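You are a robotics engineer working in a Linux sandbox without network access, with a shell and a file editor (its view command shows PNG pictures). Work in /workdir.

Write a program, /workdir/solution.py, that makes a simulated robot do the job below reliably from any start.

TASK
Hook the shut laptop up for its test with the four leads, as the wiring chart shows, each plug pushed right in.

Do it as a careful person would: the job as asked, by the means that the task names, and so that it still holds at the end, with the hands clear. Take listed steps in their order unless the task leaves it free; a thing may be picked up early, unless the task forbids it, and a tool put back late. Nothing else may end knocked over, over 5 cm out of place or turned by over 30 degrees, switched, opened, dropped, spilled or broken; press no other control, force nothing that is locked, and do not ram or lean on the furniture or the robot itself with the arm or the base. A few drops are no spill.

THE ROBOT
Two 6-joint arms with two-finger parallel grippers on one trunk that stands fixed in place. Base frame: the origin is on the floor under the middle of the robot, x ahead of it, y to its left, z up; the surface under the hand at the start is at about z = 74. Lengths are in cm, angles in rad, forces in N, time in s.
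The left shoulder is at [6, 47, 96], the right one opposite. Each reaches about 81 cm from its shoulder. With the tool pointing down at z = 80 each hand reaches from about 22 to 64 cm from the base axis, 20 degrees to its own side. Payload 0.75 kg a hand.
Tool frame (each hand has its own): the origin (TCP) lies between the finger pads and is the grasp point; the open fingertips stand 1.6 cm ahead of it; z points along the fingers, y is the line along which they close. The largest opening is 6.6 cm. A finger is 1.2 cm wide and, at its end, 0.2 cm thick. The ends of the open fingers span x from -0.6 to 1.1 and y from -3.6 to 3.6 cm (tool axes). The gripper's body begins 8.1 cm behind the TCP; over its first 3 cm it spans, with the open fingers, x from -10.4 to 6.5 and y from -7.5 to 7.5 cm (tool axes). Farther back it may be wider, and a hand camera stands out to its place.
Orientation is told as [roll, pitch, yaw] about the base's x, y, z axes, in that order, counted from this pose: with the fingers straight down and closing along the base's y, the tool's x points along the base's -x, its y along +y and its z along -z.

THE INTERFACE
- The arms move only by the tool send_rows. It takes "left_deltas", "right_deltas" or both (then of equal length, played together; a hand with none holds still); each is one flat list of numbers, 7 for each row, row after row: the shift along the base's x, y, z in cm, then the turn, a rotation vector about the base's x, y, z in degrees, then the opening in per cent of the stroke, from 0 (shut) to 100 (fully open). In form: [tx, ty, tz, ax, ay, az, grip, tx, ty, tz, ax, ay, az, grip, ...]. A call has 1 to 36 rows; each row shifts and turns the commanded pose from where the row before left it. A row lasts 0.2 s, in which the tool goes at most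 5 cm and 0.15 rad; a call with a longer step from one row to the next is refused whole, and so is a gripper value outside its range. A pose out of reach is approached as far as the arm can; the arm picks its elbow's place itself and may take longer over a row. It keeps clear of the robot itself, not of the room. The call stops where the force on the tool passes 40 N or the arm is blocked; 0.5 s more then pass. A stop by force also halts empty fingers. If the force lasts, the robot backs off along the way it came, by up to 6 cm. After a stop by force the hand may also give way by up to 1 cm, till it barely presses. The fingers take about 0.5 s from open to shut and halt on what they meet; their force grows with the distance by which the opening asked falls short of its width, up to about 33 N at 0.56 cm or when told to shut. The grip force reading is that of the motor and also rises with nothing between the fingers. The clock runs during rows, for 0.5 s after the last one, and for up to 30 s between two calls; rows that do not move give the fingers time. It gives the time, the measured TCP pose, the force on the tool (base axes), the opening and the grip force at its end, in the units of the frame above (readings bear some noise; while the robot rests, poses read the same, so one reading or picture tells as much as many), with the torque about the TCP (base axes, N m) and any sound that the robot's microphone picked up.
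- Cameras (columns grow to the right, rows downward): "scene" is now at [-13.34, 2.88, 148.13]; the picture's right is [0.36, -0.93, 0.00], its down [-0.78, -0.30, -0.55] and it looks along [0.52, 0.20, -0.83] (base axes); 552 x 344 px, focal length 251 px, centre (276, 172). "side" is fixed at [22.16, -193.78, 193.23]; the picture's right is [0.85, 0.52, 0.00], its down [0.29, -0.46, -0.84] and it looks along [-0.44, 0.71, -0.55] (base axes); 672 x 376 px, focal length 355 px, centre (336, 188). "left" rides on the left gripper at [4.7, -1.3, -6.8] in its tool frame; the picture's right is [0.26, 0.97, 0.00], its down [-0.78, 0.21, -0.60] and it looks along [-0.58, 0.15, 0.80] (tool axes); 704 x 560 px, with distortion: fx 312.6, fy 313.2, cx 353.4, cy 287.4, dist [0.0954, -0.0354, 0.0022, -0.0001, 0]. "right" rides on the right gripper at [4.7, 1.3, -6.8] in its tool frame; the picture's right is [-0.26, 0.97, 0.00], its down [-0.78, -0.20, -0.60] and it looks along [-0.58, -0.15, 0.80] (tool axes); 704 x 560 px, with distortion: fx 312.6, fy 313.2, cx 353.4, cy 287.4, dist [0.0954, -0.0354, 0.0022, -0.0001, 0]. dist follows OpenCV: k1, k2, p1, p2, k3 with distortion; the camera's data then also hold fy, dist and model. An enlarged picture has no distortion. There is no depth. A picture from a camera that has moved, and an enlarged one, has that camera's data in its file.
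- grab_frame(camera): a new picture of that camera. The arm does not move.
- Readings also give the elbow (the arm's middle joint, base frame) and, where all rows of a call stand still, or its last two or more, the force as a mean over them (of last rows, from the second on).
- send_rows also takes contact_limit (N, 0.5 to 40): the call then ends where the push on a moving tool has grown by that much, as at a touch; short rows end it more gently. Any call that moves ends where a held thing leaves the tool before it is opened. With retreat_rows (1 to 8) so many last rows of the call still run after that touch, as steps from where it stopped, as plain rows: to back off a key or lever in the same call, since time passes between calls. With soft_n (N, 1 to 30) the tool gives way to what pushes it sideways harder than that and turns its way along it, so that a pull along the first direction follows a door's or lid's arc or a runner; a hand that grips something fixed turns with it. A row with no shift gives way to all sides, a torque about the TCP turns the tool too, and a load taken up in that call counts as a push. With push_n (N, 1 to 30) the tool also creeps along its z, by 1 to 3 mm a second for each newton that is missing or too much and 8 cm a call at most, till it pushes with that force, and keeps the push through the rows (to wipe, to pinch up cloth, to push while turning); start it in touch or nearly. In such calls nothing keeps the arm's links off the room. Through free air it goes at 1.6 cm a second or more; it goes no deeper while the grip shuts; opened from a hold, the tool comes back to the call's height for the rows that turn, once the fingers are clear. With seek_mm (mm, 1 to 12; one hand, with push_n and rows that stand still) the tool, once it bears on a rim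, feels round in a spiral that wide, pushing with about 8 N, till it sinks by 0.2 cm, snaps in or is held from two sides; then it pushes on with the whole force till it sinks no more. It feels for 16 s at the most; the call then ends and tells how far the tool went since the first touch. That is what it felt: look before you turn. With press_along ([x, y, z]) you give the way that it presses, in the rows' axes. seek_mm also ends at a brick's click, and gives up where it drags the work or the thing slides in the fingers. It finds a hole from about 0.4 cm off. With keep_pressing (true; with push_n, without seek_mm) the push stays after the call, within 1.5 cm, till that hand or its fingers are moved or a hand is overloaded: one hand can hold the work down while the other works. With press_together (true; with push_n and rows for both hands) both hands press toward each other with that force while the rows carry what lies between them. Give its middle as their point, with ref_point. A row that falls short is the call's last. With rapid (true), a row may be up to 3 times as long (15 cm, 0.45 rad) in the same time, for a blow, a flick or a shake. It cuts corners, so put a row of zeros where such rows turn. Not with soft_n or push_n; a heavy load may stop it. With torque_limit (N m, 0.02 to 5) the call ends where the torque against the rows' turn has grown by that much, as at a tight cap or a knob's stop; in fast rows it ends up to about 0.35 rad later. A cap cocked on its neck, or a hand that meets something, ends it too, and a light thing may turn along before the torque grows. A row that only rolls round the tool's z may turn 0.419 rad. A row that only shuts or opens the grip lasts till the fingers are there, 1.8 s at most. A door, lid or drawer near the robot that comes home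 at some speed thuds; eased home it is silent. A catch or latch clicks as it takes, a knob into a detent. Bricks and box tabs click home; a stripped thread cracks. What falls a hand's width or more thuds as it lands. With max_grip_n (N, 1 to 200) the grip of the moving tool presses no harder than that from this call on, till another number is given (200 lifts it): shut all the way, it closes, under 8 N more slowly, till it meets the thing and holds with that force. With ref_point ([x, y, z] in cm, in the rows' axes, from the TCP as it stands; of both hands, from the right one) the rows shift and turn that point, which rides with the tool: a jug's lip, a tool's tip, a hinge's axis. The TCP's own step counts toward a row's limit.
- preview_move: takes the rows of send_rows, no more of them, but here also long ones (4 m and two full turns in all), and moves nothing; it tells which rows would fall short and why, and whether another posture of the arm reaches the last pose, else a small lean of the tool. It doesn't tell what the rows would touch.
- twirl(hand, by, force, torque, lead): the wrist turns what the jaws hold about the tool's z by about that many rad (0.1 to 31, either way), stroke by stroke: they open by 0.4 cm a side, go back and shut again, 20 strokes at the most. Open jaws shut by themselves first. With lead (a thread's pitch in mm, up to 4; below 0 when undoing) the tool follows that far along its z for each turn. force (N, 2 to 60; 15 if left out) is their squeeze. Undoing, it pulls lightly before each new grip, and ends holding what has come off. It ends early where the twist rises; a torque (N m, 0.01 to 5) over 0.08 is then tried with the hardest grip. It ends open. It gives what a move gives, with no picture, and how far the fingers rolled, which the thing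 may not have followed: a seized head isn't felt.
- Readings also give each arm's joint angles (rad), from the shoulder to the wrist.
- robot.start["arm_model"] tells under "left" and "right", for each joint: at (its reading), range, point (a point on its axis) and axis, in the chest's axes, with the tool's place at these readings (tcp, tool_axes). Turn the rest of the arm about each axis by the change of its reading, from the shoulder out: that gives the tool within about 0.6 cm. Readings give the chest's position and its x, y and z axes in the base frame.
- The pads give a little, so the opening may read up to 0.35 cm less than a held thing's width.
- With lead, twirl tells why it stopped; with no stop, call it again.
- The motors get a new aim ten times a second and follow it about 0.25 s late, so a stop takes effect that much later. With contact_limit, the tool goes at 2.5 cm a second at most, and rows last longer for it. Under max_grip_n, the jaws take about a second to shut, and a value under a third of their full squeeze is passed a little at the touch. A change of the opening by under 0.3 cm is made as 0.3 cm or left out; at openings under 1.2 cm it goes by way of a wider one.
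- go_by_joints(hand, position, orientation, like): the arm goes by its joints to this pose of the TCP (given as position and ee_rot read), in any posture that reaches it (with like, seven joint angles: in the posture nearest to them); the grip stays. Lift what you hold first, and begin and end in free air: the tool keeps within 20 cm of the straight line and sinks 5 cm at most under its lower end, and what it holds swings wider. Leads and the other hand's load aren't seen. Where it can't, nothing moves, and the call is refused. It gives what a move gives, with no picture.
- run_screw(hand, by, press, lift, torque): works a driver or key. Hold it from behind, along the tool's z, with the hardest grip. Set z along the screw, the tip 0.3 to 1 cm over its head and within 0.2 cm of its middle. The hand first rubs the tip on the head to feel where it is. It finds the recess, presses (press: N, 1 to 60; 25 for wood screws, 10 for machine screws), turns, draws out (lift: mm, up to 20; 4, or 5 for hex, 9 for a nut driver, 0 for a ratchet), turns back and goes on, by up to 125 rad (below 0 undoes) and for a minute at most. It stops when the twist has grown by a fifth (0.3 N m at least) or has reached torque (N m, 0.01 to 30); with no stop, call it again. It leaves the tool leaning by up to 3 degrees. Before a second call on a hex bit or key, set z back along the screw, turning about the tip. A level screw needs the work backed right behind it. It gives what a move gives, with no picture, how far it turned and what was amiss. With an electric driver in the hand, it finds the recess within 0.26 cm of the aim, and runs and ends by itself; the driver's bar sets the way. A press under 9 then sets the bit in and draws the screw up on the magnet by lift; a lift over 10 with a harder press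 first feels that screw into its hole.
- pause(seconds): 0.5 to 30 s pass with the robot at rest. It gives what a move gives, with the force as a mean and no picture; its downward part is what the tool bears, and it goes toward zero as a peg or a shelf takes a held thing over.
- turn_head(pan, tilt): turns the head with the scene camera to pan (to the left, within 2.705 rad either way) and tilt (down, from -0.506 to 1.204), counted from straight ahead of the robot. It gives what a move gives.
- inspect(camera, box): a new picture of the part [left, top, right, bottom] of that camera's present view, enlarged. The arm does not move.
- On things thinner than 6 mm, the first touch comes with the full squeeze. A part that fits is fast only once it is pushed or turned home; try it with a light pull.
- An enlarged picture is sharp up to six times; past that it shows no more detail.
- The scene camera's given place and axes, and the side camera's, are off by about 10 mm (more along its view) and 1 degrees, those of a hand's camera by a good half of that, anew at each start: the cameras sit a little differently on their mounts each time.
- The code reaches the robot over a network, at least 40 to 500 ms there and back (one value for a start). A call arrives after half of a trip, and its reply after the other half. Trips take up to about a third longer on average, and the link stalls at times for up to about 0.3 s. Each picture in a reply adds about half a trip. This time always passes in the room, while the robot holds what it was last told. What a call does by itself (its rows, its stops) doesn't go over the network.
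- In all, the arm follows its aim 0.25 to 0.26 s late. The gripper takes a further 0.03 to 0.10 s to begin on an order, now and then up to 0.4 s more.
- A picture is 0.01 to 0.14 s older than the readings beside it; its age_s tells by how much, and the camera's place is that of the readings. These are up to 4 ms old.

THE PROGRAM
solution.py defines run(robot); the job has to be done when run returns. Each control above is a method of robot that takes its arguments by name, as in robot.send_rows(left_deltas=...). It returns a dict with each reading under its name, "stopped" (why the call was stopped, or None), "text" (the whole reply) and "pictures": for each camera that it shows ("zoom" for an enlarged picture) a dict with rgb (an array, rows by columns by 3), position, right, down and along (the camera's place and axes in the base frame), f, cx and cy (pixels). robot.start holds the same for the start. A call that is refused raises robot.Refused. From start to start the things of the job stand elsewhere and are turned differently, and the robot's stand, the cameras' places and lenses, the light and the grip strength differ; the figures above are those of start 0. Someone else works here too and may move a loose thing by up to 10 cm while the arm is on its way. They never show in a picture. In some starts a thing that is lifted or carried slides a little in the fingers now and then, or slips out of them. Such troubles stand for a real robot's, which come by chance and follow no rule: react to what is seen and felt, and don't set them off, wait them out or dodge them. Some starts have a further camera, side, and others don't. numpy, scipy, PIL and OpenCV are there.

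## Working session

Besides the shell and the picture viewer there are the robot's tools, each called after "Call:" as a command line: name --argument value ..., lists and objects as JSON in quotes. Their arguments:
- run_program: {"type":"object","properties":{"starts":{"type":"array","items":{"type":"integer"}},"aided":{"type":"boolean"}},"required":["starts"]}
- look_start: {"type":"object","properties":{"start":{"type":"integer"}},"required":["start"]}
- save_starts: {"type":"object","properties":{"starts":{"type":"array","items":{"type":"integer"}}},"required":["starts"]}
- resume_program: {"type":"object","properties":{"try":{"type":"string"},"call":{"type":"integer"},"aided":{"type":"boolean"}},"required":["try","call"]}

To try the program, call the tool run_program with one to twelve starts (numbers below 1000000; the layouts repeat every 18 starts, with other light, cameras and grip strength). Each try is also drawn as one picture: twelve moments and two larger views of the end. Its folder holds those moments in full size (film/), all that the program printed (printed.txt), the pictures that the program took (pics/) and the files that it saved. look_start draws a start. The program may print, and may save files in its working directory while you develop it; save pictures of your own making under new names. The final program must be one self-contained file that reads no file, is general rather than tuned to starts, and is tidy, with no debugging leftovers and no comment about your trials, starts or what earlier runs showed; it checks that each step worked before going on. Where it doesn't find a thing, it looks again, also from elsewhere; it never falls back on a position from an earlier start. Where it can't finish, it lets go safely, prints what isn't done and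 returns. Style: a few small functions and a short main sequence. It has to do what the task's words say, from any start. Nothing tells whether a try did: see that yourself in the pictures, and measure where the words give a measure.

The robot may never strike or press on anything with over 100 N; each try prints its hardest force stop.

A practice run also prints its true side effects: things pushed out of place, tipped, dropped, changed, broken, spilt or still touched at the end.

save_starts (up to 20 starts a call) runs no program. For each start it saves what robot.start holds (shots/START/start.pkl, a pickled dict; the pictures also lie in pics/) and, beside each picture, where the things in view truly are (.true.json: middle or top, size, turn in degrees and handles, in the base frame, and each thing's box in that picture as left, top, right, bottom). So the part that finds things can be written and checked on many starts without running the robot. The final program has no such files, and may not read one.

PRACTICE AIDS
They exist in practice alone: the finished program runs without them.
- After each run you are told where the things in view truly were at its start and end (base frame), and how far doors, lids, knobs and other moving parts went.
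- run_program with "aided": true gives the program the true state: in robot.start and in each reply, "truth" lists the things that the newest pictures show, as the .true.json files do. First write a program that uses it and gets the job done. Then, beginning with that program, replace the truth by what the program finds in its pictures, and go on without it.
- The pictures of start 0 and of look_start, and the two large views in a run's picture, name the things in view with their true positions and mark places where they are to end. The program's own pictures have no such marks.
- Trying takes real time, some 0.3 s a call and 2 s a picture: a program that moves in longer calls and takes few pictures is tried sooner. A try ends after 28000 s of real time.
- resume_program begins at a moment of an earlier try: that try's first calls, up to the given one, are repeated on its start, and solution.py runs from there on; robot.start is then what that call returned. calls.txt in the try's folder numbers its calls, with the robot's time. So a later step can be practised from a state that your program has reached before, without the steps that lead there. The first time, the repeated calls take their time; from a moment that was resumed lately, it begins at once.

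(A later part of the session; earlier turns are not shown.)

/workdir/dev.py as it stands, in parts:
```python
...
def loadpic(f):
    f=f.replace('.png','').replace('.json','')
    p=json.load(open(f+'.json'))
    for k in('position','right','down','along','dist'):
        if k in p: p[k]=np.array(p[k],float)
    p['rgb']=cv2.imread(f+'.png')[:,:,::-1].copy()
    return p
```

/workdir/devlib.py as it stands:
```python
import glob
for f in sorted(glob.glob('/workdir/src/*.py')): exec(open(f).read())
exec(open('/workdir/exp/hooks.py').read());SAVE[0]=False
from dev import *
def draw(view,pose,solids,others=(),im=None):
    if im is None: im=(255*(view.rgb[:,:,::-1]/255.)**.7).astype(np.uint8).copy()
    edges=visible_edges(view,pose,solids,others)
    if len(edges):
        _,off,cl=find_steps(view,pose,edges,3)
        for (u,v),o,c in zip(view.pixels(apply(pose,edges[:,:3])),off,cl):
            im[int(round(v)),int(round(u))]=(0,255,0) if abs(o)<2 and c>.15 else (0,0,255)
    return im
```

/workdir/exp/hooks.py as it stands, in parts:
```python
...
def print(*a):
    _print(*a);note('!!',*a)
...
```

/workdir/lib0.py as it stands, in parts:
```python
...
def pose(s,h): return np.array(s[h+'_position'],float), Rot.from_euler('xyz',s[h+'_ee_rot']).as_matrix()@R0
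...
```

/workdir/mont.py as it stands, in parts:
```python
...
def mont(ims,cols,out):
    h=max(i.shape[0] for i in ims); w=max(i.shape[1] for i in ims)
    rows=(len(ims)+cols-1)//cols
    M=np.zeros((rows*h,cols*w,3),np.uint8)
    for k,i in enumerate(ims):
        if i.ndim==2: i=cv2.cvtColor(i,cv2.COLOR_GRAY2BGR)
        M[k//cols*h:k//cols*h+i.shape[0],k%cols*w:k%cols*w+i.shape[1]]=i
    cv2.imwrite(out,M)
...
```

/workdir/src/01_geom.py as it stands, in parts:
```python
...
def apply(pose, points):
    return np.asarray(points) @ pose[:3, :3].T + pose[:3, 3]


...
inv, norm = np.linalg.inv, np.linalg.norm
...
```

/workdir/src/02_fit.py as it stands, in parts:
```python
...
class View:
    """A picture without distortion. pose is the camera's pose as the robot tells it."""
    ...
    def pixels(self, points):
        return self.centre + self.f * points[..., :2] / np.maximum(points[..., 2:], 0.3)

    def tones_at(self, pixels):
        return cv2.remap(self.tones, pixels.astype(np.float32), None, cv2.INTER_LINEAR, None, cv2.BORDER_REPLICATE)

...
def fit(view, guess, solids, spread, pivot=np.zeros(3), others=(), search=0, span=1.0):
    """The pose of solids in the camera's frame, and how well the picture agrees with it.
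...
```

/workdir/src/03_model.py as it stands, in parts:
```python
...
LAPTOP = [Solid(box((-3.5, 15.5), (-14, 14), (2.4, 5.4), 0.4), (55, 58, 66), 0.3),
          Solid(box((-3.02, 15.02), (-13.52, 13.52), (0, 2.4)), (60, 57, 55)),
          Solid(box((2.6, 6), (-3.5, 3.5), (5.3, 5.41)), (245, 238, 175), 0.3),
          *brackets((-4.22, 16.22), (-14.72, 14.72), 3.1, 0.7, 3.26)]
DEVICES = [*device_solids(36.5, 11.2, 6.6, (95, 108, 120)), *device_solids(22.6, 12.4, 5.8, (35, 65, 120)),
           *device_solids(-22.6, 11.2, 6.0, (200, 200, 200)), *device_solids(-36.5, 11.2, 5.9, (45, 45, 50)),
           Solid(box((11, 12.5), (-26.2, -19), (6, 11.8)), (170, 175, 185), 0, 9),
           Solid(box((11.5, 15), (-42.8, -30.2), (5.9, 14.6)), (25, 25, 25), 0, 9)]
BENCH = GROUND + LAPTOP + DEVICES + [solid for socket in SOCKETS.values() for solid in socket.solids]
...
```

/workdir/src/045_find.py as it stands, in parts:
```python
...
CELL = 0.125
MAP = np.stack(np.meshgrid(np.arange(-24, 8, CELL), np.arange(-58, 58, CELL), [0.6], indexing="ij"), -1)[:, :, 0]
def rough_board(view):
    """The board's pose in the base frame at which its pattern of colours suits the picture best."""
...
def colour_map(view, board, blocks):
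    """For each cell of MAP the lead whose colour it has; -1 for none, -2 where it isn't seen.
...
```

```bash
cd /workdir && ls runs/013_start11 | head -150; cat runs/013_start11/log.txt; cat runs/013_start11/printed.txt
```

```text
calls.txt
film
film.png
log.txt
pics
printed.txt
solution.py
t001_board.jpg
t002_calibrate.jpg
t003_locate.jpg
t004_calibrate.jpg
t005_locate.jpg
t006_board.jpg
t007_zoom.jpg
t008_found.jpg
t009_zoom.jpg
t010_found.jpg
t011_zoom.jpg
t012_locate.jpg
t013_plug.jpg
t014_locate.jpg
t015_plug.jpg
t016_locate.jpg
t017_plug.jpg
t018_locate.jpg
t019_plug.jpg
t020_locate.jpg
t021_plug.jpg
t022_locate.jpg
t023_plug.jpg
t024_locate.jpg
t025_plug.jpg
t026_locate.jpg
t027_plug.jpg
t028_locate.jpg
t029_plug.jpg
t030_locate.jpg
t031_plug.jpg
t032_locate.jpg
t033_plug.jpg
t034_locate.jpg
t035_plug.jpg
t036_locate.jpg
t037_plug.jpg
t038_locate.jpg
t039_plug.jpg
t040_locate.jpg
t041_plug.jpg
t042_locate.jpg
t043_plug.jpg
t044_locate.jpg
t045_plug.jpg
t046_board.jpg
t047_zoom.jpg
t048_zoom.jpg
t049_zoom.jpg
t050_board.jpg
t051_zoom.jpg
t052_zoom.jpg
t053_zoom.jpg
t054_board.jpg
t055_zoom.jpg
t056_zoom.jpg
t057_zoom.jpg
t058_board.jpg
t059_zoom.jpg
t060_zoom.jpg
t061_zoom.jpg
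t062_board.jpg
t063_zoom.jpg
t064_zoom.jpg
t065_zoom.jpg
t066_board.jpg
t067_zoom.jpg
t068_zoom.jpg
t069_zoom.jpg
t070_board.jpg
t071_zoom.jpg
t072_zoom.jpg
t073_found.jpg
t074_found.jpg
t075_zoom.jpg
t076_found.jpg
t077_found.jpg
t078_locate.jpg
t079_plug.jpg
t080_locate.jpg
t081_plug.jpg
t082_locate.jpg
t083_plug.jpg
t084_locate.jpg
t085_plug.jpg
t086_locate.jpg
t087_plug.jpg
t088_locate.jpg
t089_plug.jpg
t090_locate.jpg
t091_plug.jpg
t092_locate.jpg
t093_plug.jpg
t094_locate.jpg
t095_plug.jpg
t096_locate.jpg
t097_plug.jpg
t098_locate.jpg
t099_plug.jpg
t100_locate.jpg
t101_plug.jpg
t102_locate.jpg
t103_plug.jpg
t104_locate.jpg
t105_plug.jpg
t106_locate.jpg
t107_plug.jpg
t108_locate.jpg
t109_plug.jpg
t110_board.jpg
t111_zoom.jpg
t112_zoom.jpg
t113_found.jpg
t114_zoom.jpg
t115_found.jpg
t116_locate.jpg
t117_plug.jpg
t118_locate.jpg
t119_plug.jpg
t120_locate.jpg
t121_plug.jpg
t122_locate.jpg
t123_plug.jpg
t124_locate.jpg
t125_plug.jpg
t126_locate.jpg
t127_plug.jpg
t128_locate.jpg
t129_plug.jpg
t130_locate.jpg
t131_plug.jpg
t132_locate.jpg
t133_plug.jpg
t134_locate.jpg
t135_plug.jpg
t136_locate.jpg
t137_plug.jpg
t138_locate.jpg
t139_plug.jpg
t140_locate.jpg
t141_plug.jpg
t142_locate.jpg
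t143_plug.jpg
[5] == 19 V
[11] loose [([-13.8, 15.0, 0.6], -89), ([-8.9, 15.0, 0.6], -90)]
[19] pick [ 0.07 -0.12  0.00|-0.2  0.1 -0.2]
[21] held 1.18 [ 0.10  0.03  0.02|-0.2 -0.4  0.1]
[25] line [ 1.87  0.25 -0.20| 0.1  0.2  0.4]
[27] line [ 0.99 -0.01  0.07| 0.1 -0.1  0.0]
[29] line [ 0.47  0.02  0.05| 0.2  0.0  0.3]
[31] push 0 [ 0.84 -0.01  0.05| 0.1  0.0  0.3] [-4.2, 1.7, 1.57] {}
[33] push 3 [ 0.61  0.00  0.06|-0.2 -0.4 -0.2] [-10.03, 2.25, 4.34] {}
[35] push 8 [ 0.36  0.02  0.05|-0.3 -0.7 -0.2] [-19.55, 4.65, 7.43] {}
[37] push 14 [ 0.32  0.01  0.05|-0.3 -0.8  0.1] [-19.66, 2.42, 3.38] {}
[39] push 20 [ 0.27 -0.00  0.05|-0.2 -0.7 -0.2] [-22.3, 1.18, 0.17] {}
[41] push 26 [-0.18 -0.02 -0.07| 0.1 -0.3  0.2] [-23.5, 1.12, -2.76] {'heard': 'snap'}
[43] push 31 [-0.19 -0.02 -0.09|-0.1 -0.6  0.1] [-24.34, -2.04, -2.03] {}
[45] released [-0.02  0.01  0.01| 0.0 -0.3  0.1]
[45] == laptop POWER
[49] loose []
[49] !! no loose black power plug is to be seen
[49] == laptop POWER
[53] loose []
[53] !! no loose black power plug is to be seen
[53] == laptop POWER
[57] loose []
[57] !! no loose black power plug is to be seen
[57] == laptop POWER
[61] loose []
[61] !! no loose black power plug is to be seen
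[61] == laptop POWER
[65] loose []
[65] !! no loose black power plug is to be seen
[65] == laptop POWER
[69] loose []
[69] !! no loose black power plug is to be seen
[69] == IN 2
[77] loose [([-14.0, -15.0, 0.5], 90), ([-9.0, -15.0, 0.5], 90)]
[85] pick [ 0.05  0.07 -0.01| 0.2  0.0  0.2]
[87] held 1.89 [ 0.03 -0.02  0.03| 0.1 -0.3  0.2]
[91] line [ 1.73 -0.17  0.07|-0.6  0.1 -0.7]
[93] line [ 0.94 -0.04  0.07|-0.1 -0.1  0.4]
[95] line [ 0.51 -0.10  0.46|-0.2 -0.7  0.1]
[97] line [ 0.34  0.04 -0.06| 0.0 -0.1  0.0]
[99] push 0 [ 0.83  0.04  0.00| 0.1 -0.3  0.1] [-4.3, 0.24, 2.12] {}
[101] push 3 [ 0.62  0.04 -0.01| 0.0 -0.3 -0.0] [-9.63, -0.14, 4.72] {}
[103] push 8 [ 0.41  0.04  0.01|-0.1 -0.3  0.1] [-17.15, -0.92, 7.3] {}
[105] push 14 [ 0.00  0.01 -0.01|-0.2  0.2  0.4] [-17.83, -1.21, 4.14] {'heard': 'snap'}
[107] push 20 [-0.04  0.01 -0.02|-0.0  0.2  0.0] [-19.77, -1.28, -2.17] {}
[109] released [-0.02 -0.00 -0.03|-0.0 -0.2 -0.2]
[109] == laptop VIDEO
[115] loose [([-14.0, -15.0, 0.5], 91)]
[123] pick [ 0.09  0.10  0.01| 0.2 -0.3  0.3]
[125] held 1.89 [ 0.05 -0.02  0.08|-0.2 -0.9  0.4]
[129] line [ 1.90 -0.33 -0.22|-0.0  0.3 -0.3]
[131] line [ 0.94  0.16  0.01| 0.3 -0.2 -0.2]
[133] line [ 0.45 -0.04 -0.11|-0.1 -0.1 -0.0]
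[135] line [ 0.41  0.05 -0.10|-0.0  0.1 -0.1]
[137] line [ 0.41  0.06 -0.00| 0.0  0.0 -0.1]
[139] push 0 [ 0.69 -0.08  0.01|-0.2 -0.1 -0.2] [-2.74, -2.99, 0.56] {}
[141] push 3 [ 0.31  0.15  0.12|-0.4  0.2  0.1] [-6.12, -3.18, 1.75] {}
[143] push 8 [ 0.30  0.11  0.13| 0.2 -0.2 -0.1] [-14.38, -5.58, 3.28] {}
[145] push 14 [ 0.30  0.06  0.14| 0.3 -0.3 -0.4] [-21.41, -7.73, 3.94] {}
[147] push 20 [ 0.32  0.02  0.13| 0.4 -0.6 -0.3] [-26.38, -5.96, 1.78] {}
[149] push 26 [ 0.30 -0.03  0.14| 0.3 -0.4 -0.5] [-26.59, -2.29, -0.79] {}
[151] push 31 [ 0.30 -0.05  0.11| 0.2 -0.3 -0.5] [-32.11, -3.56, -0.52] {}
[160] !! the right arm was stopped: stopped in row 3 (right hand): the arm was blocked; the commanded pose is now the measured one
[160] == laptop VIDEO
[166] loose [([-7.2, -7.8, 0.5], 2)]
[177] pick [-0.06 -0.03 -0.03|-0.0 -0.3 -0.4]
[180] held 1.89 [ 0.03  0.09 -0.03| 0.1 -3.0 -0.4]
[185] line [ 1.72  0.00 -0.04|-0.1 -0.0 -0.4]
[187] line [ 0.94 -0.08  0.06| 0.3 -0.2 -0.2]
[189] line [ 0.48  0.12  0.05| 0.2 -0.2  0.0]
[191] line [ 0.38  0.05  0.06|-0.2  0.3 -0.1]
[193] push 0 [ 0.83 -0.03 -0.02|-0.1  0.0  0.1] [-4.78, -3.73, 3.15] {'stops so far': 1}
[195] push 3 [ 0.76 -0.06 -0.02| 0.3 -0.1 -0.0] [-9.39, -4.09, 3.69] {'stops so far': 1}
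[197] line [ 1.79 -0.08 -0.02|-0.2  0.3 -0.3]
[199] line [ 0.88  0.05 -0.15| 0.2  0.3 -0.1]
[201] line [ 0.45  0.03  0.04|-0.0 -0.0  0.1]
[203] push 0 [ 0.89 -0.11  0.00| 0.1  0.8  0.1] [-4.16, -3.23, 1.71] {'stops so far': 1}
[205] push 3 [ 0.87 -0.10 -0.00| 0.3  0.5 -0.3] [-10.14, -5.66, 4.94] {'stops so far': 1}
[207] line [ 1.68  0.16 -0.06|-0.2  0.8 -0.0]
[209] line [ 0.91  0.03  0.06|-0.0  0.6 -0.0]
[211] line [ 0.46  0.00 -0.02| 0.0  0.1 -0.1]
[213] push 0 [ 0.81 -0.14 -0.12| 0.3 -0.3  0.2] [-7.75, -6.28, 6.02] {'stops so far': 1}
[215] push 3 [ 0.80 -0.10 -0.00| 0.3 -0.7  0.2] [-9.44, -4.61, 6.84] {'stops so far': 1}
[223] !! the plug does not go into laptop VIDEO
[223] == laptop VIDEO
[229] loose [([-9.1, -7.7, 0.6], 4)]
[241] pick [-0.00 -0.02 -0.03|-0.3  0.0 -0.4]
[243] held 1.89 [-0.12 -0.04  0.02|-0.4  0.1 -0.3]
[247] line [ 1.69  0.01 -0.13| 0.0  0.2 -0.5]
[249] line [ 0.85 -0.08 -0.16|-0.3  0.9 -0.1]
[251] line [ 0.93  0.68  0.67| 1.3 -1.3  0.3]
[253] line [ 0.57  0.00 -0.04| 0.0 -0.4  0.2]
[255] push 0 [ 0.75  0.08  0.09| 0.4  1.2  0.2] [-4.0, -2.73, 2.04] {'stops so far': 1}
[257] push 3 [ 0.62 -0.01  0.05| 0.2  0.6 -0.1] [-6.5, -3.54, 2.99] {'stops so far': 1}
[259] push 8 [ 0.38 -0.01  0.03| 0.6  0.2 -0.1] [-14.63, -6.5, 6.32] {'stops so far': 1}
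[261] push 14 [-0.06 -0.03  0.00| 0.4  0.1 -0.1] [-15.57, -3.8, 3.26] {'heard': 'snap', 'stops so far': 1}
[263] push 20 [-0.06 -0.04  0.00|-0.1  0.3  0.2] [-13.43, 3.01, -0.15] {'stops so far': 1}
[265] released [-0.04 -0.05 -0.01|-0.1 -0.1  0.0]
[265] == PORT 2
[273] loose [([-4.6, 18.4, 0.6], -90), ([0.6, 18.5, 0.6], -90)]
[283] pick [-0.09  0.05 -0.10| 0.4 -0.2  0.0]
[285] held 1.37 [-0.09  0.04 -0.06| 0.1  0.0 -0.0]
no loose black power plug is to be seen
no loose black power plug is to be seen
no loose black power plug is to be seen
no loose black power plug is to be seen
no loose black power plug is to be seen
no loose black power plug is to be seen
the right arm was stopped: stopped in row 3 (right hand): the arm was blocked; the commanded pose is now the measured one
the plug does not go into laptop VIDEO
Traceback (most recent call last):
  File "solution.py", line 917, in fetch_and_plug
    plug_in(hand, socket)
    ~~~~~~~^^^^^^^^^^^^^^
  File "solution.py", line 869, in plug_in
    carry(hand, before(socket, 2.3))
    ~~~~~^^^^^^^^^^^^^^^^^^^^^^^^^^^
  File "solution.py", line 818, in carry
    hand.travel(*(pose @ hold for pose in [start] + [corner] * round_about + [goal]))
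                                                    ~~~~~~~~~^~~~~~~~~~~~~
TypeError: can't multiply sequence by non-int of type 'numpy.bool'

During handling of the above exception, another exception occurred:

Traceback (most recent call last):
  File "solution.py", line 940, in run
    if fetch_and_plug(hands, socket, plugged):
       ~~~~~~~~~~~~~~^^^^^^^^^^^^^^^^^^^^^^^^
  File "solution.py", line 922, in fetch_and_plug
    free_hand(hand)
    ~~~~~~~~~^^^^^^
  File "solution.py", line 894, in free_hand
    put_down(hand, level((min(pose[0, 3], -9 if abs(pose[1, 3]) < 18 else 0), pose[1, 3], hand.lead.height / 2)))
    ~~~~~~~~^^^^^^^^^^^^^^^^^^^^^^^^^^^^^^^^^^^^^^^^^^^^^^^^^^^^^^^^^^^^^^^^^^^^^^^^^^^^^^^^^^^^^^^^^^^^^^^^^^^^^
  File "solution.py", line 828, in put_down
    carry(hand, place)
    ~~~~~^^^^^^^^^^^^^
  File "solution.py", line 818, in carry
    hand.travel(*(pose @ hold for pose in [start] + [corner] * round_about + [goal]))
                                                    ~~~~~~~~~^~~~~~~~~~~~~
TypeError: can't multiply sequence by non-int of type 'numpy.bool'
```

```bash
cd /workdir/runs/013_start11 && python3 ../../mont.py /workdir/v/a.jpg 2 1 t046_board.jpg t047_zoom.jpg t048_zoom.jpg t007_zoom.jpg && cat calls.txt | head -80; cat ../../mont.py
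```

```text
1 4.9 s send_rows
2 7.7 s send_rows
3 9.0 s turn_head
4 9.1 s grab_frame
5 18.1 s send_rows
6 19.1 s send_rows
7 19.2 s grab_frame
8 19.7 s inspect
9 19.9 s grab_frame
10 27.3 s send_rows
11 30.7 s send_rows
12 31.7 s send_rows
13 31.8 s grab_frame
14 32.3 s inspect
15 32.5 s grab_frame
16 36.5 s send_rows
17 36.6 s grab_frame
18 38.0 s inspect
19 38.8 s inspect
20 39.7 s inspect
21 46.2 s send_rows
22 47.3 s send_rows
23 47.4 s grab_frame
24 49.5 s send_rows
25 50.5 s send_rows
26 51.5 s send_rows
27 52.5 s send_rows
28 52.7 s grab_frame
29 54.0 s send_rows
30 55.0 s send_rows
31 55.2 s grab_frame
32 56.7 s send_rows
33 56.8 s grab_frame
34 58.6 s send_rows
35 58.7 s grab_frame
36 59.1 s inspect
37 65.9 s send_rows
38 66.9 s send_rows
39 67.0 s grab_frame
40 67.7 s inspect
41 69.2 s send_rows
42 69.3 s grab_frame
43 69.6 s inspect
44 70.8 s send_rows
45 71.8 s send_rows
46 71.9 s grab_frame
47 72.3 s inspect
48 73.4 s send_rows
49 73.5 s grab_frame
50 73.9 s inspect
51 75.2 s send_rows
52 75.3 s grab_frame
53 75.6 s inspect
54 77.0 s send_rows
55 77.1 s grab_frame
56 77.4 s inspect
57 79.0 s send_rows
58 79.1 s grab_frame
59 79.4 s inspect
60 81.0 s send_rows
61 81.1 s grab_frame
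62 81.4 s inspect
63 82.9 s send_rows
64 83.1 s grab_frame
65 83.4 s inspect
66 84.9 s send_rows
67 85.0 s grab_frame
68 85.4 s inspect
69 86.9 s send_rows
70 87.0 s grab_frame
71 87.3 s inspect
72 89.7 s send_rows
73 90.9 s send_rows
74 91.0 s grab_frame
75 91.3 s inspect
76 95.1 s send_rows
77 95.2 s grab_frame
78 96.5 s inspect
79 97.3 s inspect
80 98.0 s inspect
import sys,cv2,numpy as np
def mont(ims,cols,out):
    h=max(i.shape[0] for i in ims); w=max(i.shape[1] for i in ims)
    rows=(len(ims)+cols-1)//cols
    M=np.zeros((rows*h,cols*w,3),np.uint8)
    for k,i in enumerate(ims):
        if i.ndim==2: i=cv2.cvtColor(i,cv2.COLOR_GRAY2BGR)
        M[k//cols*h:k//cols*h+i.shape[0],k%cols*w:k%cols*w+i.shape[1]]=i
    cv2.imwrite(out,M)
if __name__=='__main__':
    out=sys.argv[1]; cols=int(sys.argv[2]); sc=float(sys.argv[3])
    ims=[]
    for f in sys.argv[4:]:
        i=cv2.imread(f); i=cv2.resize(i,None,fx=sc,fy=sc,interpolation=cv2.INTER_AREA if sc<1 else cv2.INTER_CUBIC)
        cv2.putText(i,f[-28:],(3,12),0,0.4,(0,255,255),1); ims.append(i)
    mont(ims,cols,out)
```

View /workdir/v/a.jpg

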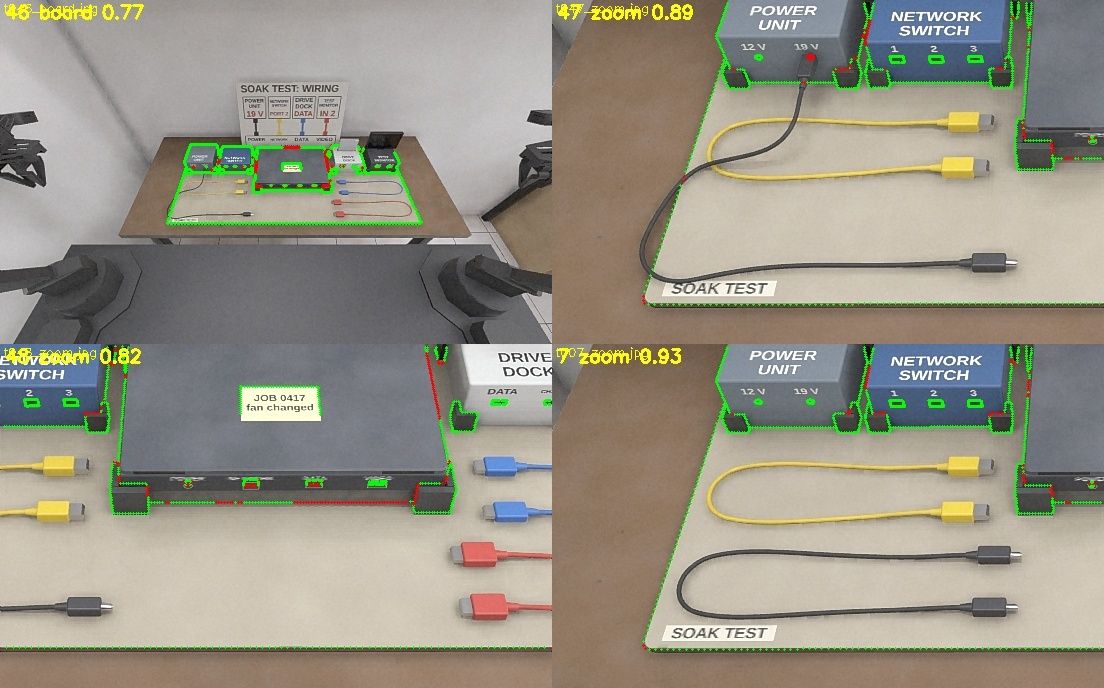

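```bash
cd /workdir && ls runs/013_start11/pics | head -40; cat dev.py; cat t11.py
```

```text
000_left.json
000_left.png
000_right.json
000_right.png
000_scene.json
000_scene.png
000_side.json
000_side.png
005_scene.json
005_scene.png
009_left.json
009_left.png
010_zoom.json
010_zoom.png
011_left.json
011_left.png
016_right.json
016_right.png
017_zoom.json
017_zoom.png
019_right.json
019_right.png
021_scene.json
021_scene.png
022_zoom.json
022_zoom.png
023_zoom.json
023_zoom.png
024_zoom.json
024_zoom.png
028_left.json
028_left.png
034_left.json
034_left.png
037_left.json
037_left.png
040_left.json
040_left.png
042_left.json
042_left.png
import json,glob,cv2,pickle,numpy as np
from mont import mont
np.set_printoptions(precision=2,suppress=True,linewidth=180)
def loadpic(f):
    f=f.replace('.png','').replace('.json','')
    p=json.load(open(f+'.json'))
    for k in('position','right','down','along','dist'):
        if k in p: p[k]=np.array(p[k],float)
    p['rgb']=cv2.imread(f+'.png')[:,:,::-1].copy()
    return p
from devlib import *
ims=[]
for st in (0,1,2,3,4,5,6,8,9,10,11,12):
    d=f'runs/004_start{st}/pics/';v=View(loadpic(d+'005_scene'));t=time.time()
    c=[t for t in json.load(open(f'shots/{st}/pics/000_scene.true.json'))['things'] if t['name']=='shut laptop'][0]['centre']
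    B=rough_board(v);t1=time.time()
    p,m=fit(v,inv(v.pose)@B,BENCH,[2,2,2,.015,.015,.04],search=2,span=.5);B2=v.pose@p
    print(st,B[:3,3]-(c[0]-6,c[1],74.8),g6(gap(B2,frame((c[0]-6,c[1],74.8)))),'%.2f %.1f %.1f'%(m,t1-t,time.time()-t1))
    for z,leads in(('008',(NETWORK,)),('009',(DATA,VIDEO)),('007',(POWER,))):
        w=View(loadpic(d+z+'_zoom'));p,m=fit(w,inv(w.pose)@B2,BENCH,[.5,.5,.5,.01,.01,.01],search=4)
        cm=colour_map(w,p,[(np.eye(4),LAPTOP+DEVICES)]);im=draw(w,p,BENCH)
        for lead in leads:
            t=time.time();F=list(plugs_in(w,p,lead,cm))
            print('    %.2f'%m,lead.name,[(apply(q,(lead.tip/2-1.9,0,0)).round(1).tolist(),round(heading(q)/DEG),round(k,2)) for q,k in F],'%.1f'%(time.time()-t))
        if st in(3,10): ims+=[im,np.array([(40,40,40),(0,220,220),(255,0,0),(0,0,255),(90,60,90),(200,200,200)],np.uint8)[cm][::-1,::-1][:,:: 1][:,slice(*{'008':(0,552),'009':(376,928),'007':(188,740)}[z])]]
mont(ims,4,'v/a.png')
```

```bash
cd /workdir && ls runs/013_start11/pics | grep scene | head -5; cat > t12.py <<'E'
from devlib import *
d='runs/013_start11/pics/'
fs=sorted(glob.glob(d+'*_scene.png'))
f=fs[3];n=int(os.path.basename(f)[:3]);print(f)
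v=View(loadpic(f));B=rough_board(v);p,m=fit(v,inv(v.pose)@B,BENCH,[2,2,2,.015,.015,.04],search=2,span=.5);B2=v.pose@p
ims=[]
for k in (1,2):
    w=View(loadpic(d+'%03d_zoom'%(n+k)));p,m=fit(w,inv(w.pose)@B2,BENCH,[.5,.5,.5,.01,.01,.01],search=4)
    cm=colour_map(w,p,[(np.eye(4),LAPTOP+DEVICES)])
    t=np.exp(w.tones_at(w.pixels(apply(p,MAP))))-20
    ims+=[t[::-1,::-1,::-1].astype(np.uint8),np.array([(40,40,40),(0,220,220),(255,0,0),(0,0,255),(90,60,90),(200,200,200)],np.uint8)[cm][::-1,::-1]]
    for q in [(-13.8,16.5),(-10,10),(-20,20),(-4.5,20),(-13.5,30)]:
        i=int((q[0]+24)/CELL);j=int((q[1]+58)/CELL);print(q,t[i,j])
mont(ims,1,'v/a.png')
E
python3 t12.py
```

```text
000_scene.json
000_scene.png
005_scene.json
005_scene.png
021_scene.json
runs/013_start11/pics/090_scene.png
(-13.8, 16.5) [65.06 63.74 67.56]
(-10, 10) [189.4  177.67 158.54]
(-20, 20) [120.09  93.01  72.5 ]
(-4.5, 20) [245.39 211.99  63.06]
(-13.5, 30) [185.41 175.06 155.13]
(-13.8, 16.5) [68.13 67.35 70.66]
(-10, 10) [191.04 177.27 159.1 ]
(-20, 20) [118.1   90.8   71.49]
(-4.5, 20) [243.33 210.15  57.85]
(-13.5, 30) [183.33 170.97 153.23]
```

View /workdir/v/a.png

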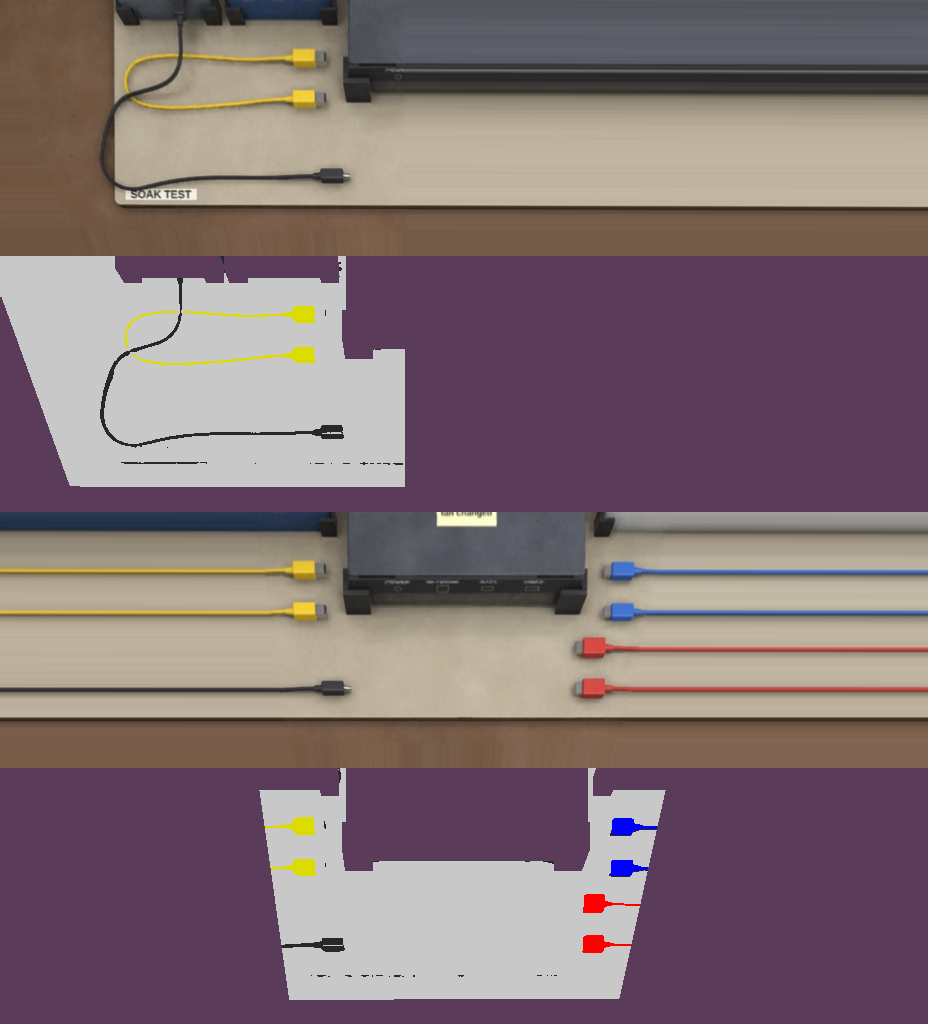

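```bash
cd /workdir/runs/013_start11 && python3 ../../mont.py /workdir/v/a.jpg 3 0.8 t136_locate.jpg t137_plug.jpg t138_locate.jpg t139_plug.jpg t140_locate.jpg t141_plug.jpg t150_locate.jpg t151_plug.jpg t264_locate.jpg; sed -n 195,260p calls.txt | tr '\n' ';'
```

```text
195 212.2 s send_rows;196 212.3 s grab_frame;197 212.7 s inspect;198 213.8 s send_rows;199 213.9 s grab_frame;200 214.3 s inspect;201 215.9 s send_rows;202 216.0 s grab_frame;203 216.4 s inspect;204 217.9 s send_rows;205 218.0 s grab_frame;206 218.4 s inspect;207 220.0 s send_rows;208 220.1 s grab_frame;209 220.5 s inspect;210 222.0 s send_rows;211 222.1 s grab_frame;212 222.5 s inspect;213 224.1 s send_rows;214 224.2 s grab_frame;215 224.5 s inspect;216 226.3 s send_rows;217 226.4 s grab_frame;218 226.8 s inspect;219 228.3 s send_rows;220 228.4 s grab_frame;221 228.8 s inspect;222 230.0 s send_rows;223 232.0 s send_rows;224 233.1 s send_rows;225 233.2 s grab_frame;226 233.8 s inspect;227 235.8 s send_rows;228 236.8 s send_rows;229 236.9 s grab_frame;230 237.7 s inspect;231 239.3 s send_rows;232 240.3 s send_rows;233 241.5 s send_rows;234 241.6 s grab_frame;235 242.0 s inspect;236 243.2 s send_rows;237 243.3 s grab_frame;238 243.7 s inspect;239 245.2 s send_rows;240 249.1 s send_rows;241 249.2 s grab_frame;242 250.5 s inspect;243 251.3 s inspect;244 252.2 s inspect;245 256.8 s send_rows;246 257.8 s send_rows;247 257.9 s grab_frame;248 260.4 s send_rows;249 261.4 s send_rows;250 261.5 s grab_frame;251 263.3 s send_rows;252 263.4 s grab_frame;253 264.7 s send_rows;254 264.8 s grab_frame;255 266.9 s send_rows;256 267.0 s grab_frame;257 267.4 s inspect;258 270.5 s send_rows;259 271.5 s send_rows;260 271.6 s grab_frame;
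```

View /workdir/v/a.jpg

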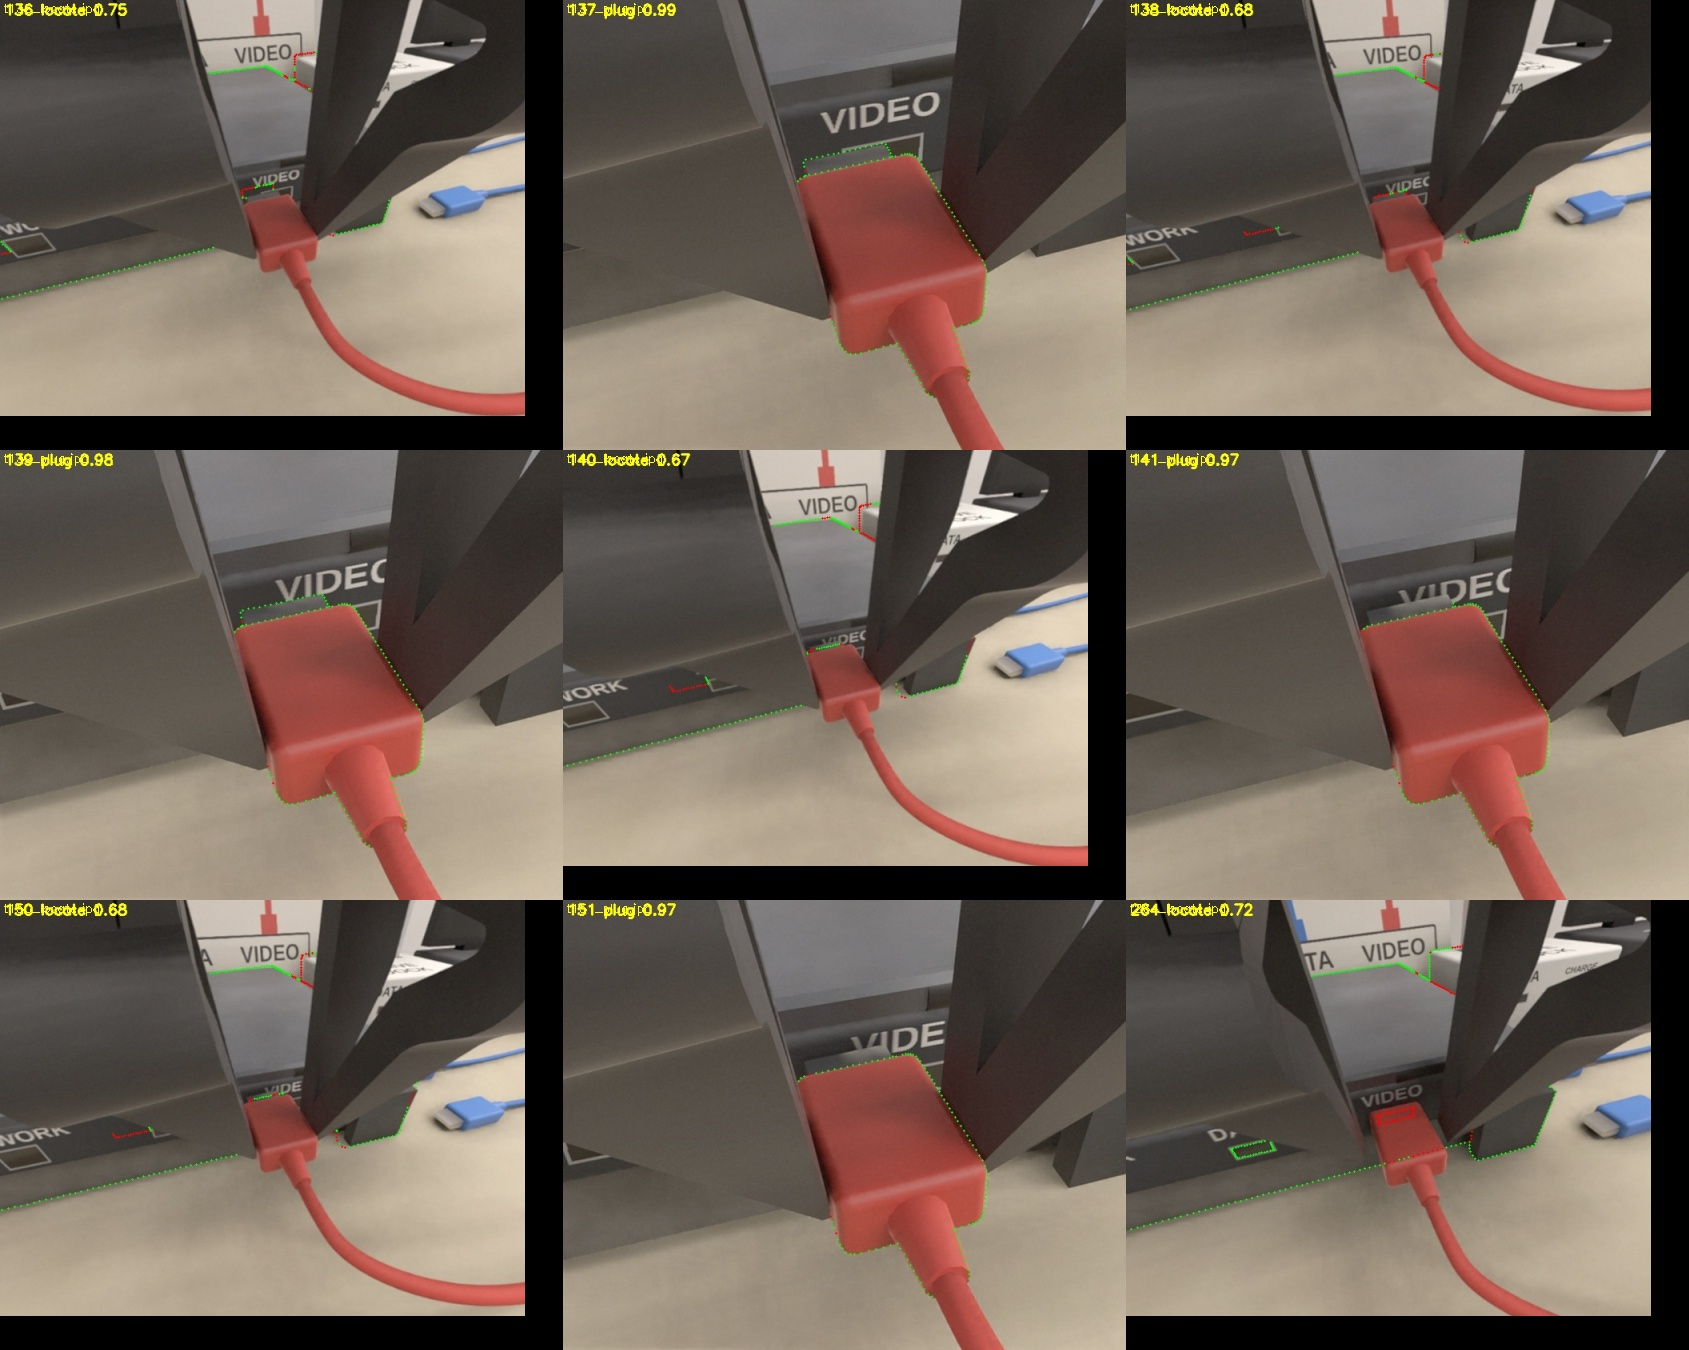

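```bash
cd /workdir/runs/013_start11 && ls t12[4-9]* t13[0-5]* t18[0-9]* t24[3-9]* t25[0-3]* | tr '\n' ' '; python3 ../../mont.py /workdir/v/a.jpg 3 0.8 t126_locate.jpg t128_locate.jpg t130_locate.jpg t181_locate.jpg t184_locate.jpg t190_locate.jpg t244_locate.jpg t248_locate.jpg t250_locate.jpg
```

```text
t124_locate.jpg t125_plug.jpg t126_locate.jpg t127_plug.jpg t128_locate.jpg t129_plug.jpg t130_locate.jpg t131_plug.jpg t132_locate.jpg t133_plug.jpg t134_locate.jpg t135_plug.jpg t180_plug.jpg t181_locate.jpg t182_locate.jpg t183_plug.jpg t184_locate.jpg t185_plug.jpg t186_locate.jpg t187_plug.jpg t188_locate.jpg t189_plug.jpg t243_plug.jpg t244_locate.jpg t245_plug.jpg t246_locate.jpg t247_plug.jpg t248_locate.jpg t249_plug.jpg t250_locate.jpg t251_plug.jpg t252_locate.jpg t253_plug.jpg 
```

View /workdir/v/a.jpg

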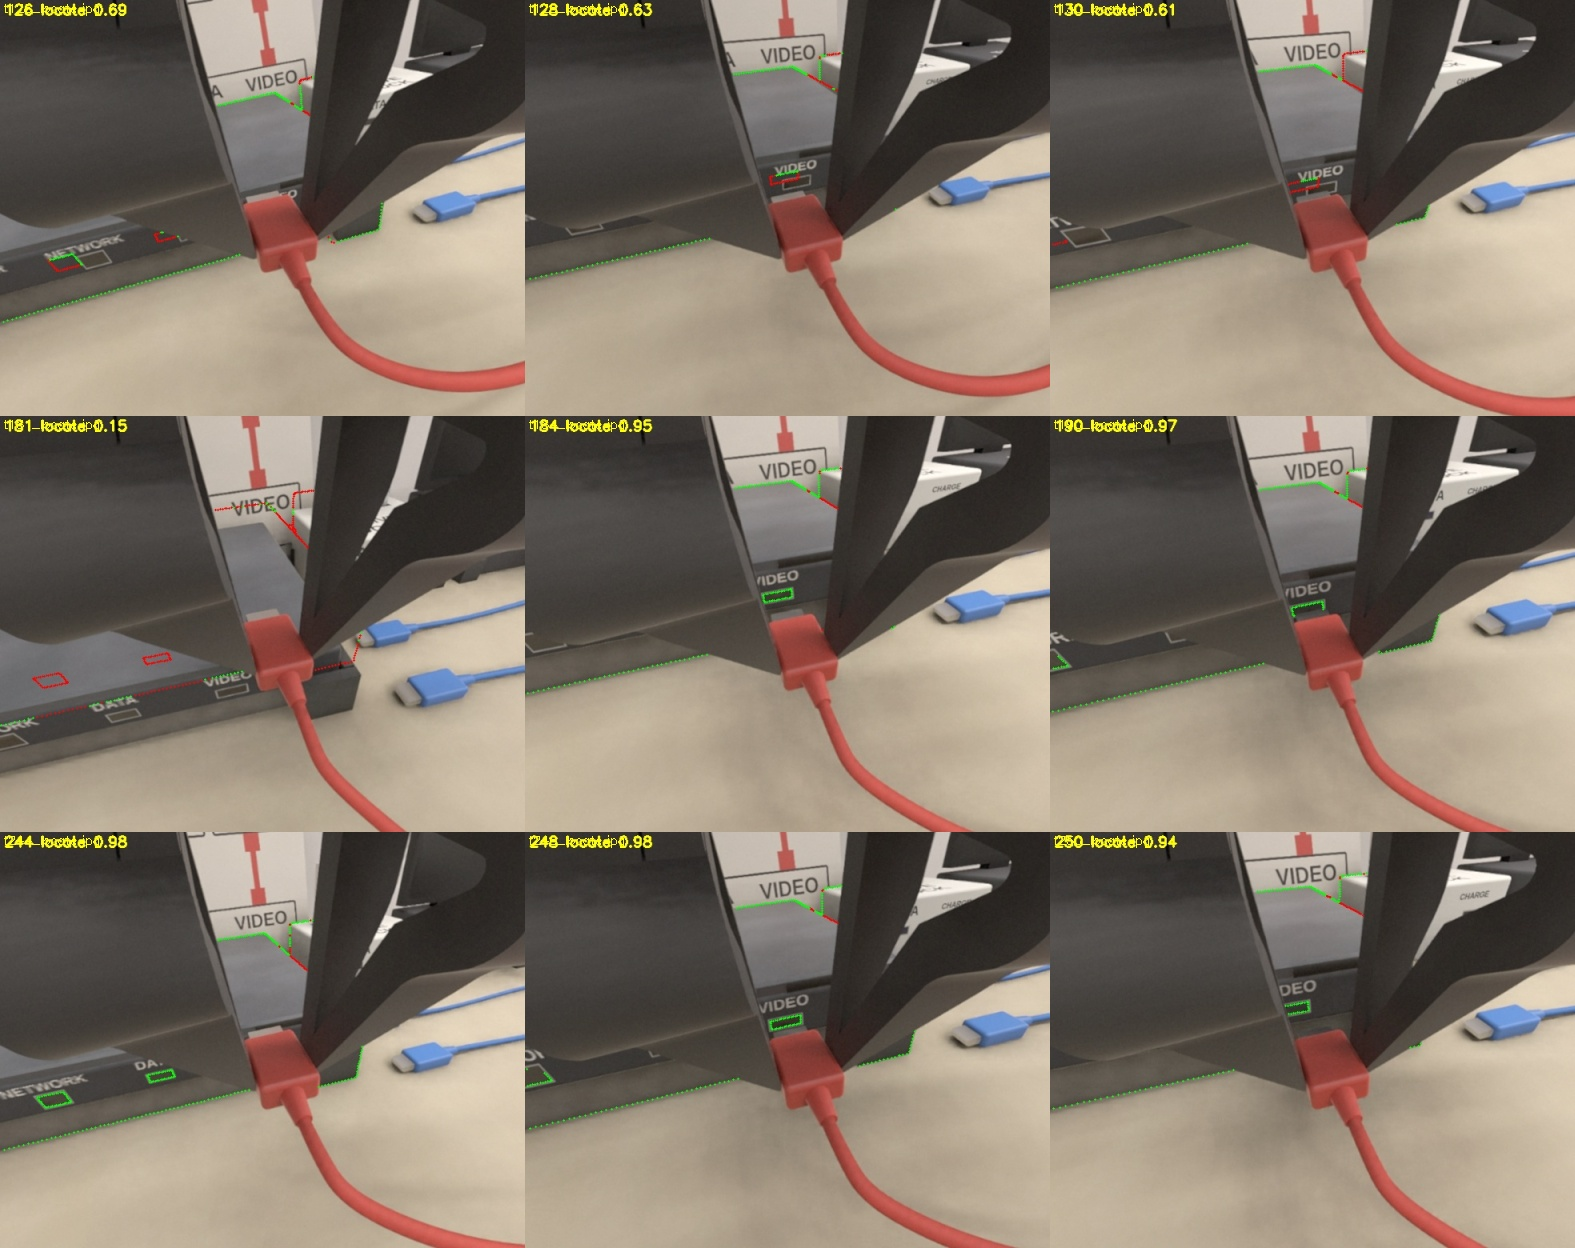

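```bash
cd /workdir/runs/013_start11 && ls t16[7-9]* t17*| tr '\n' ' '; python3 ../../mont.py /workdir/v/a.jpg 3 0.8 t003_locate.jpg t012_locate.jpg t018_locate.jpg t078_locate.jpg t084_locate.jpg t167_locate.jpg t176_locate.jpg t274_locate.jpg t282_locate.jpg
```

```text
t167_locate.jpg t168_plug.jpg t169_plug.jpg t170_locate.jpg t171_locate.jpg t172_plug.jpg t173_locate.jpg t174_plug.jpg t175_locate.jpg t176_locate.jpg t177_plug.jpg t178_locate.jpg t179_plug.jpg 
```

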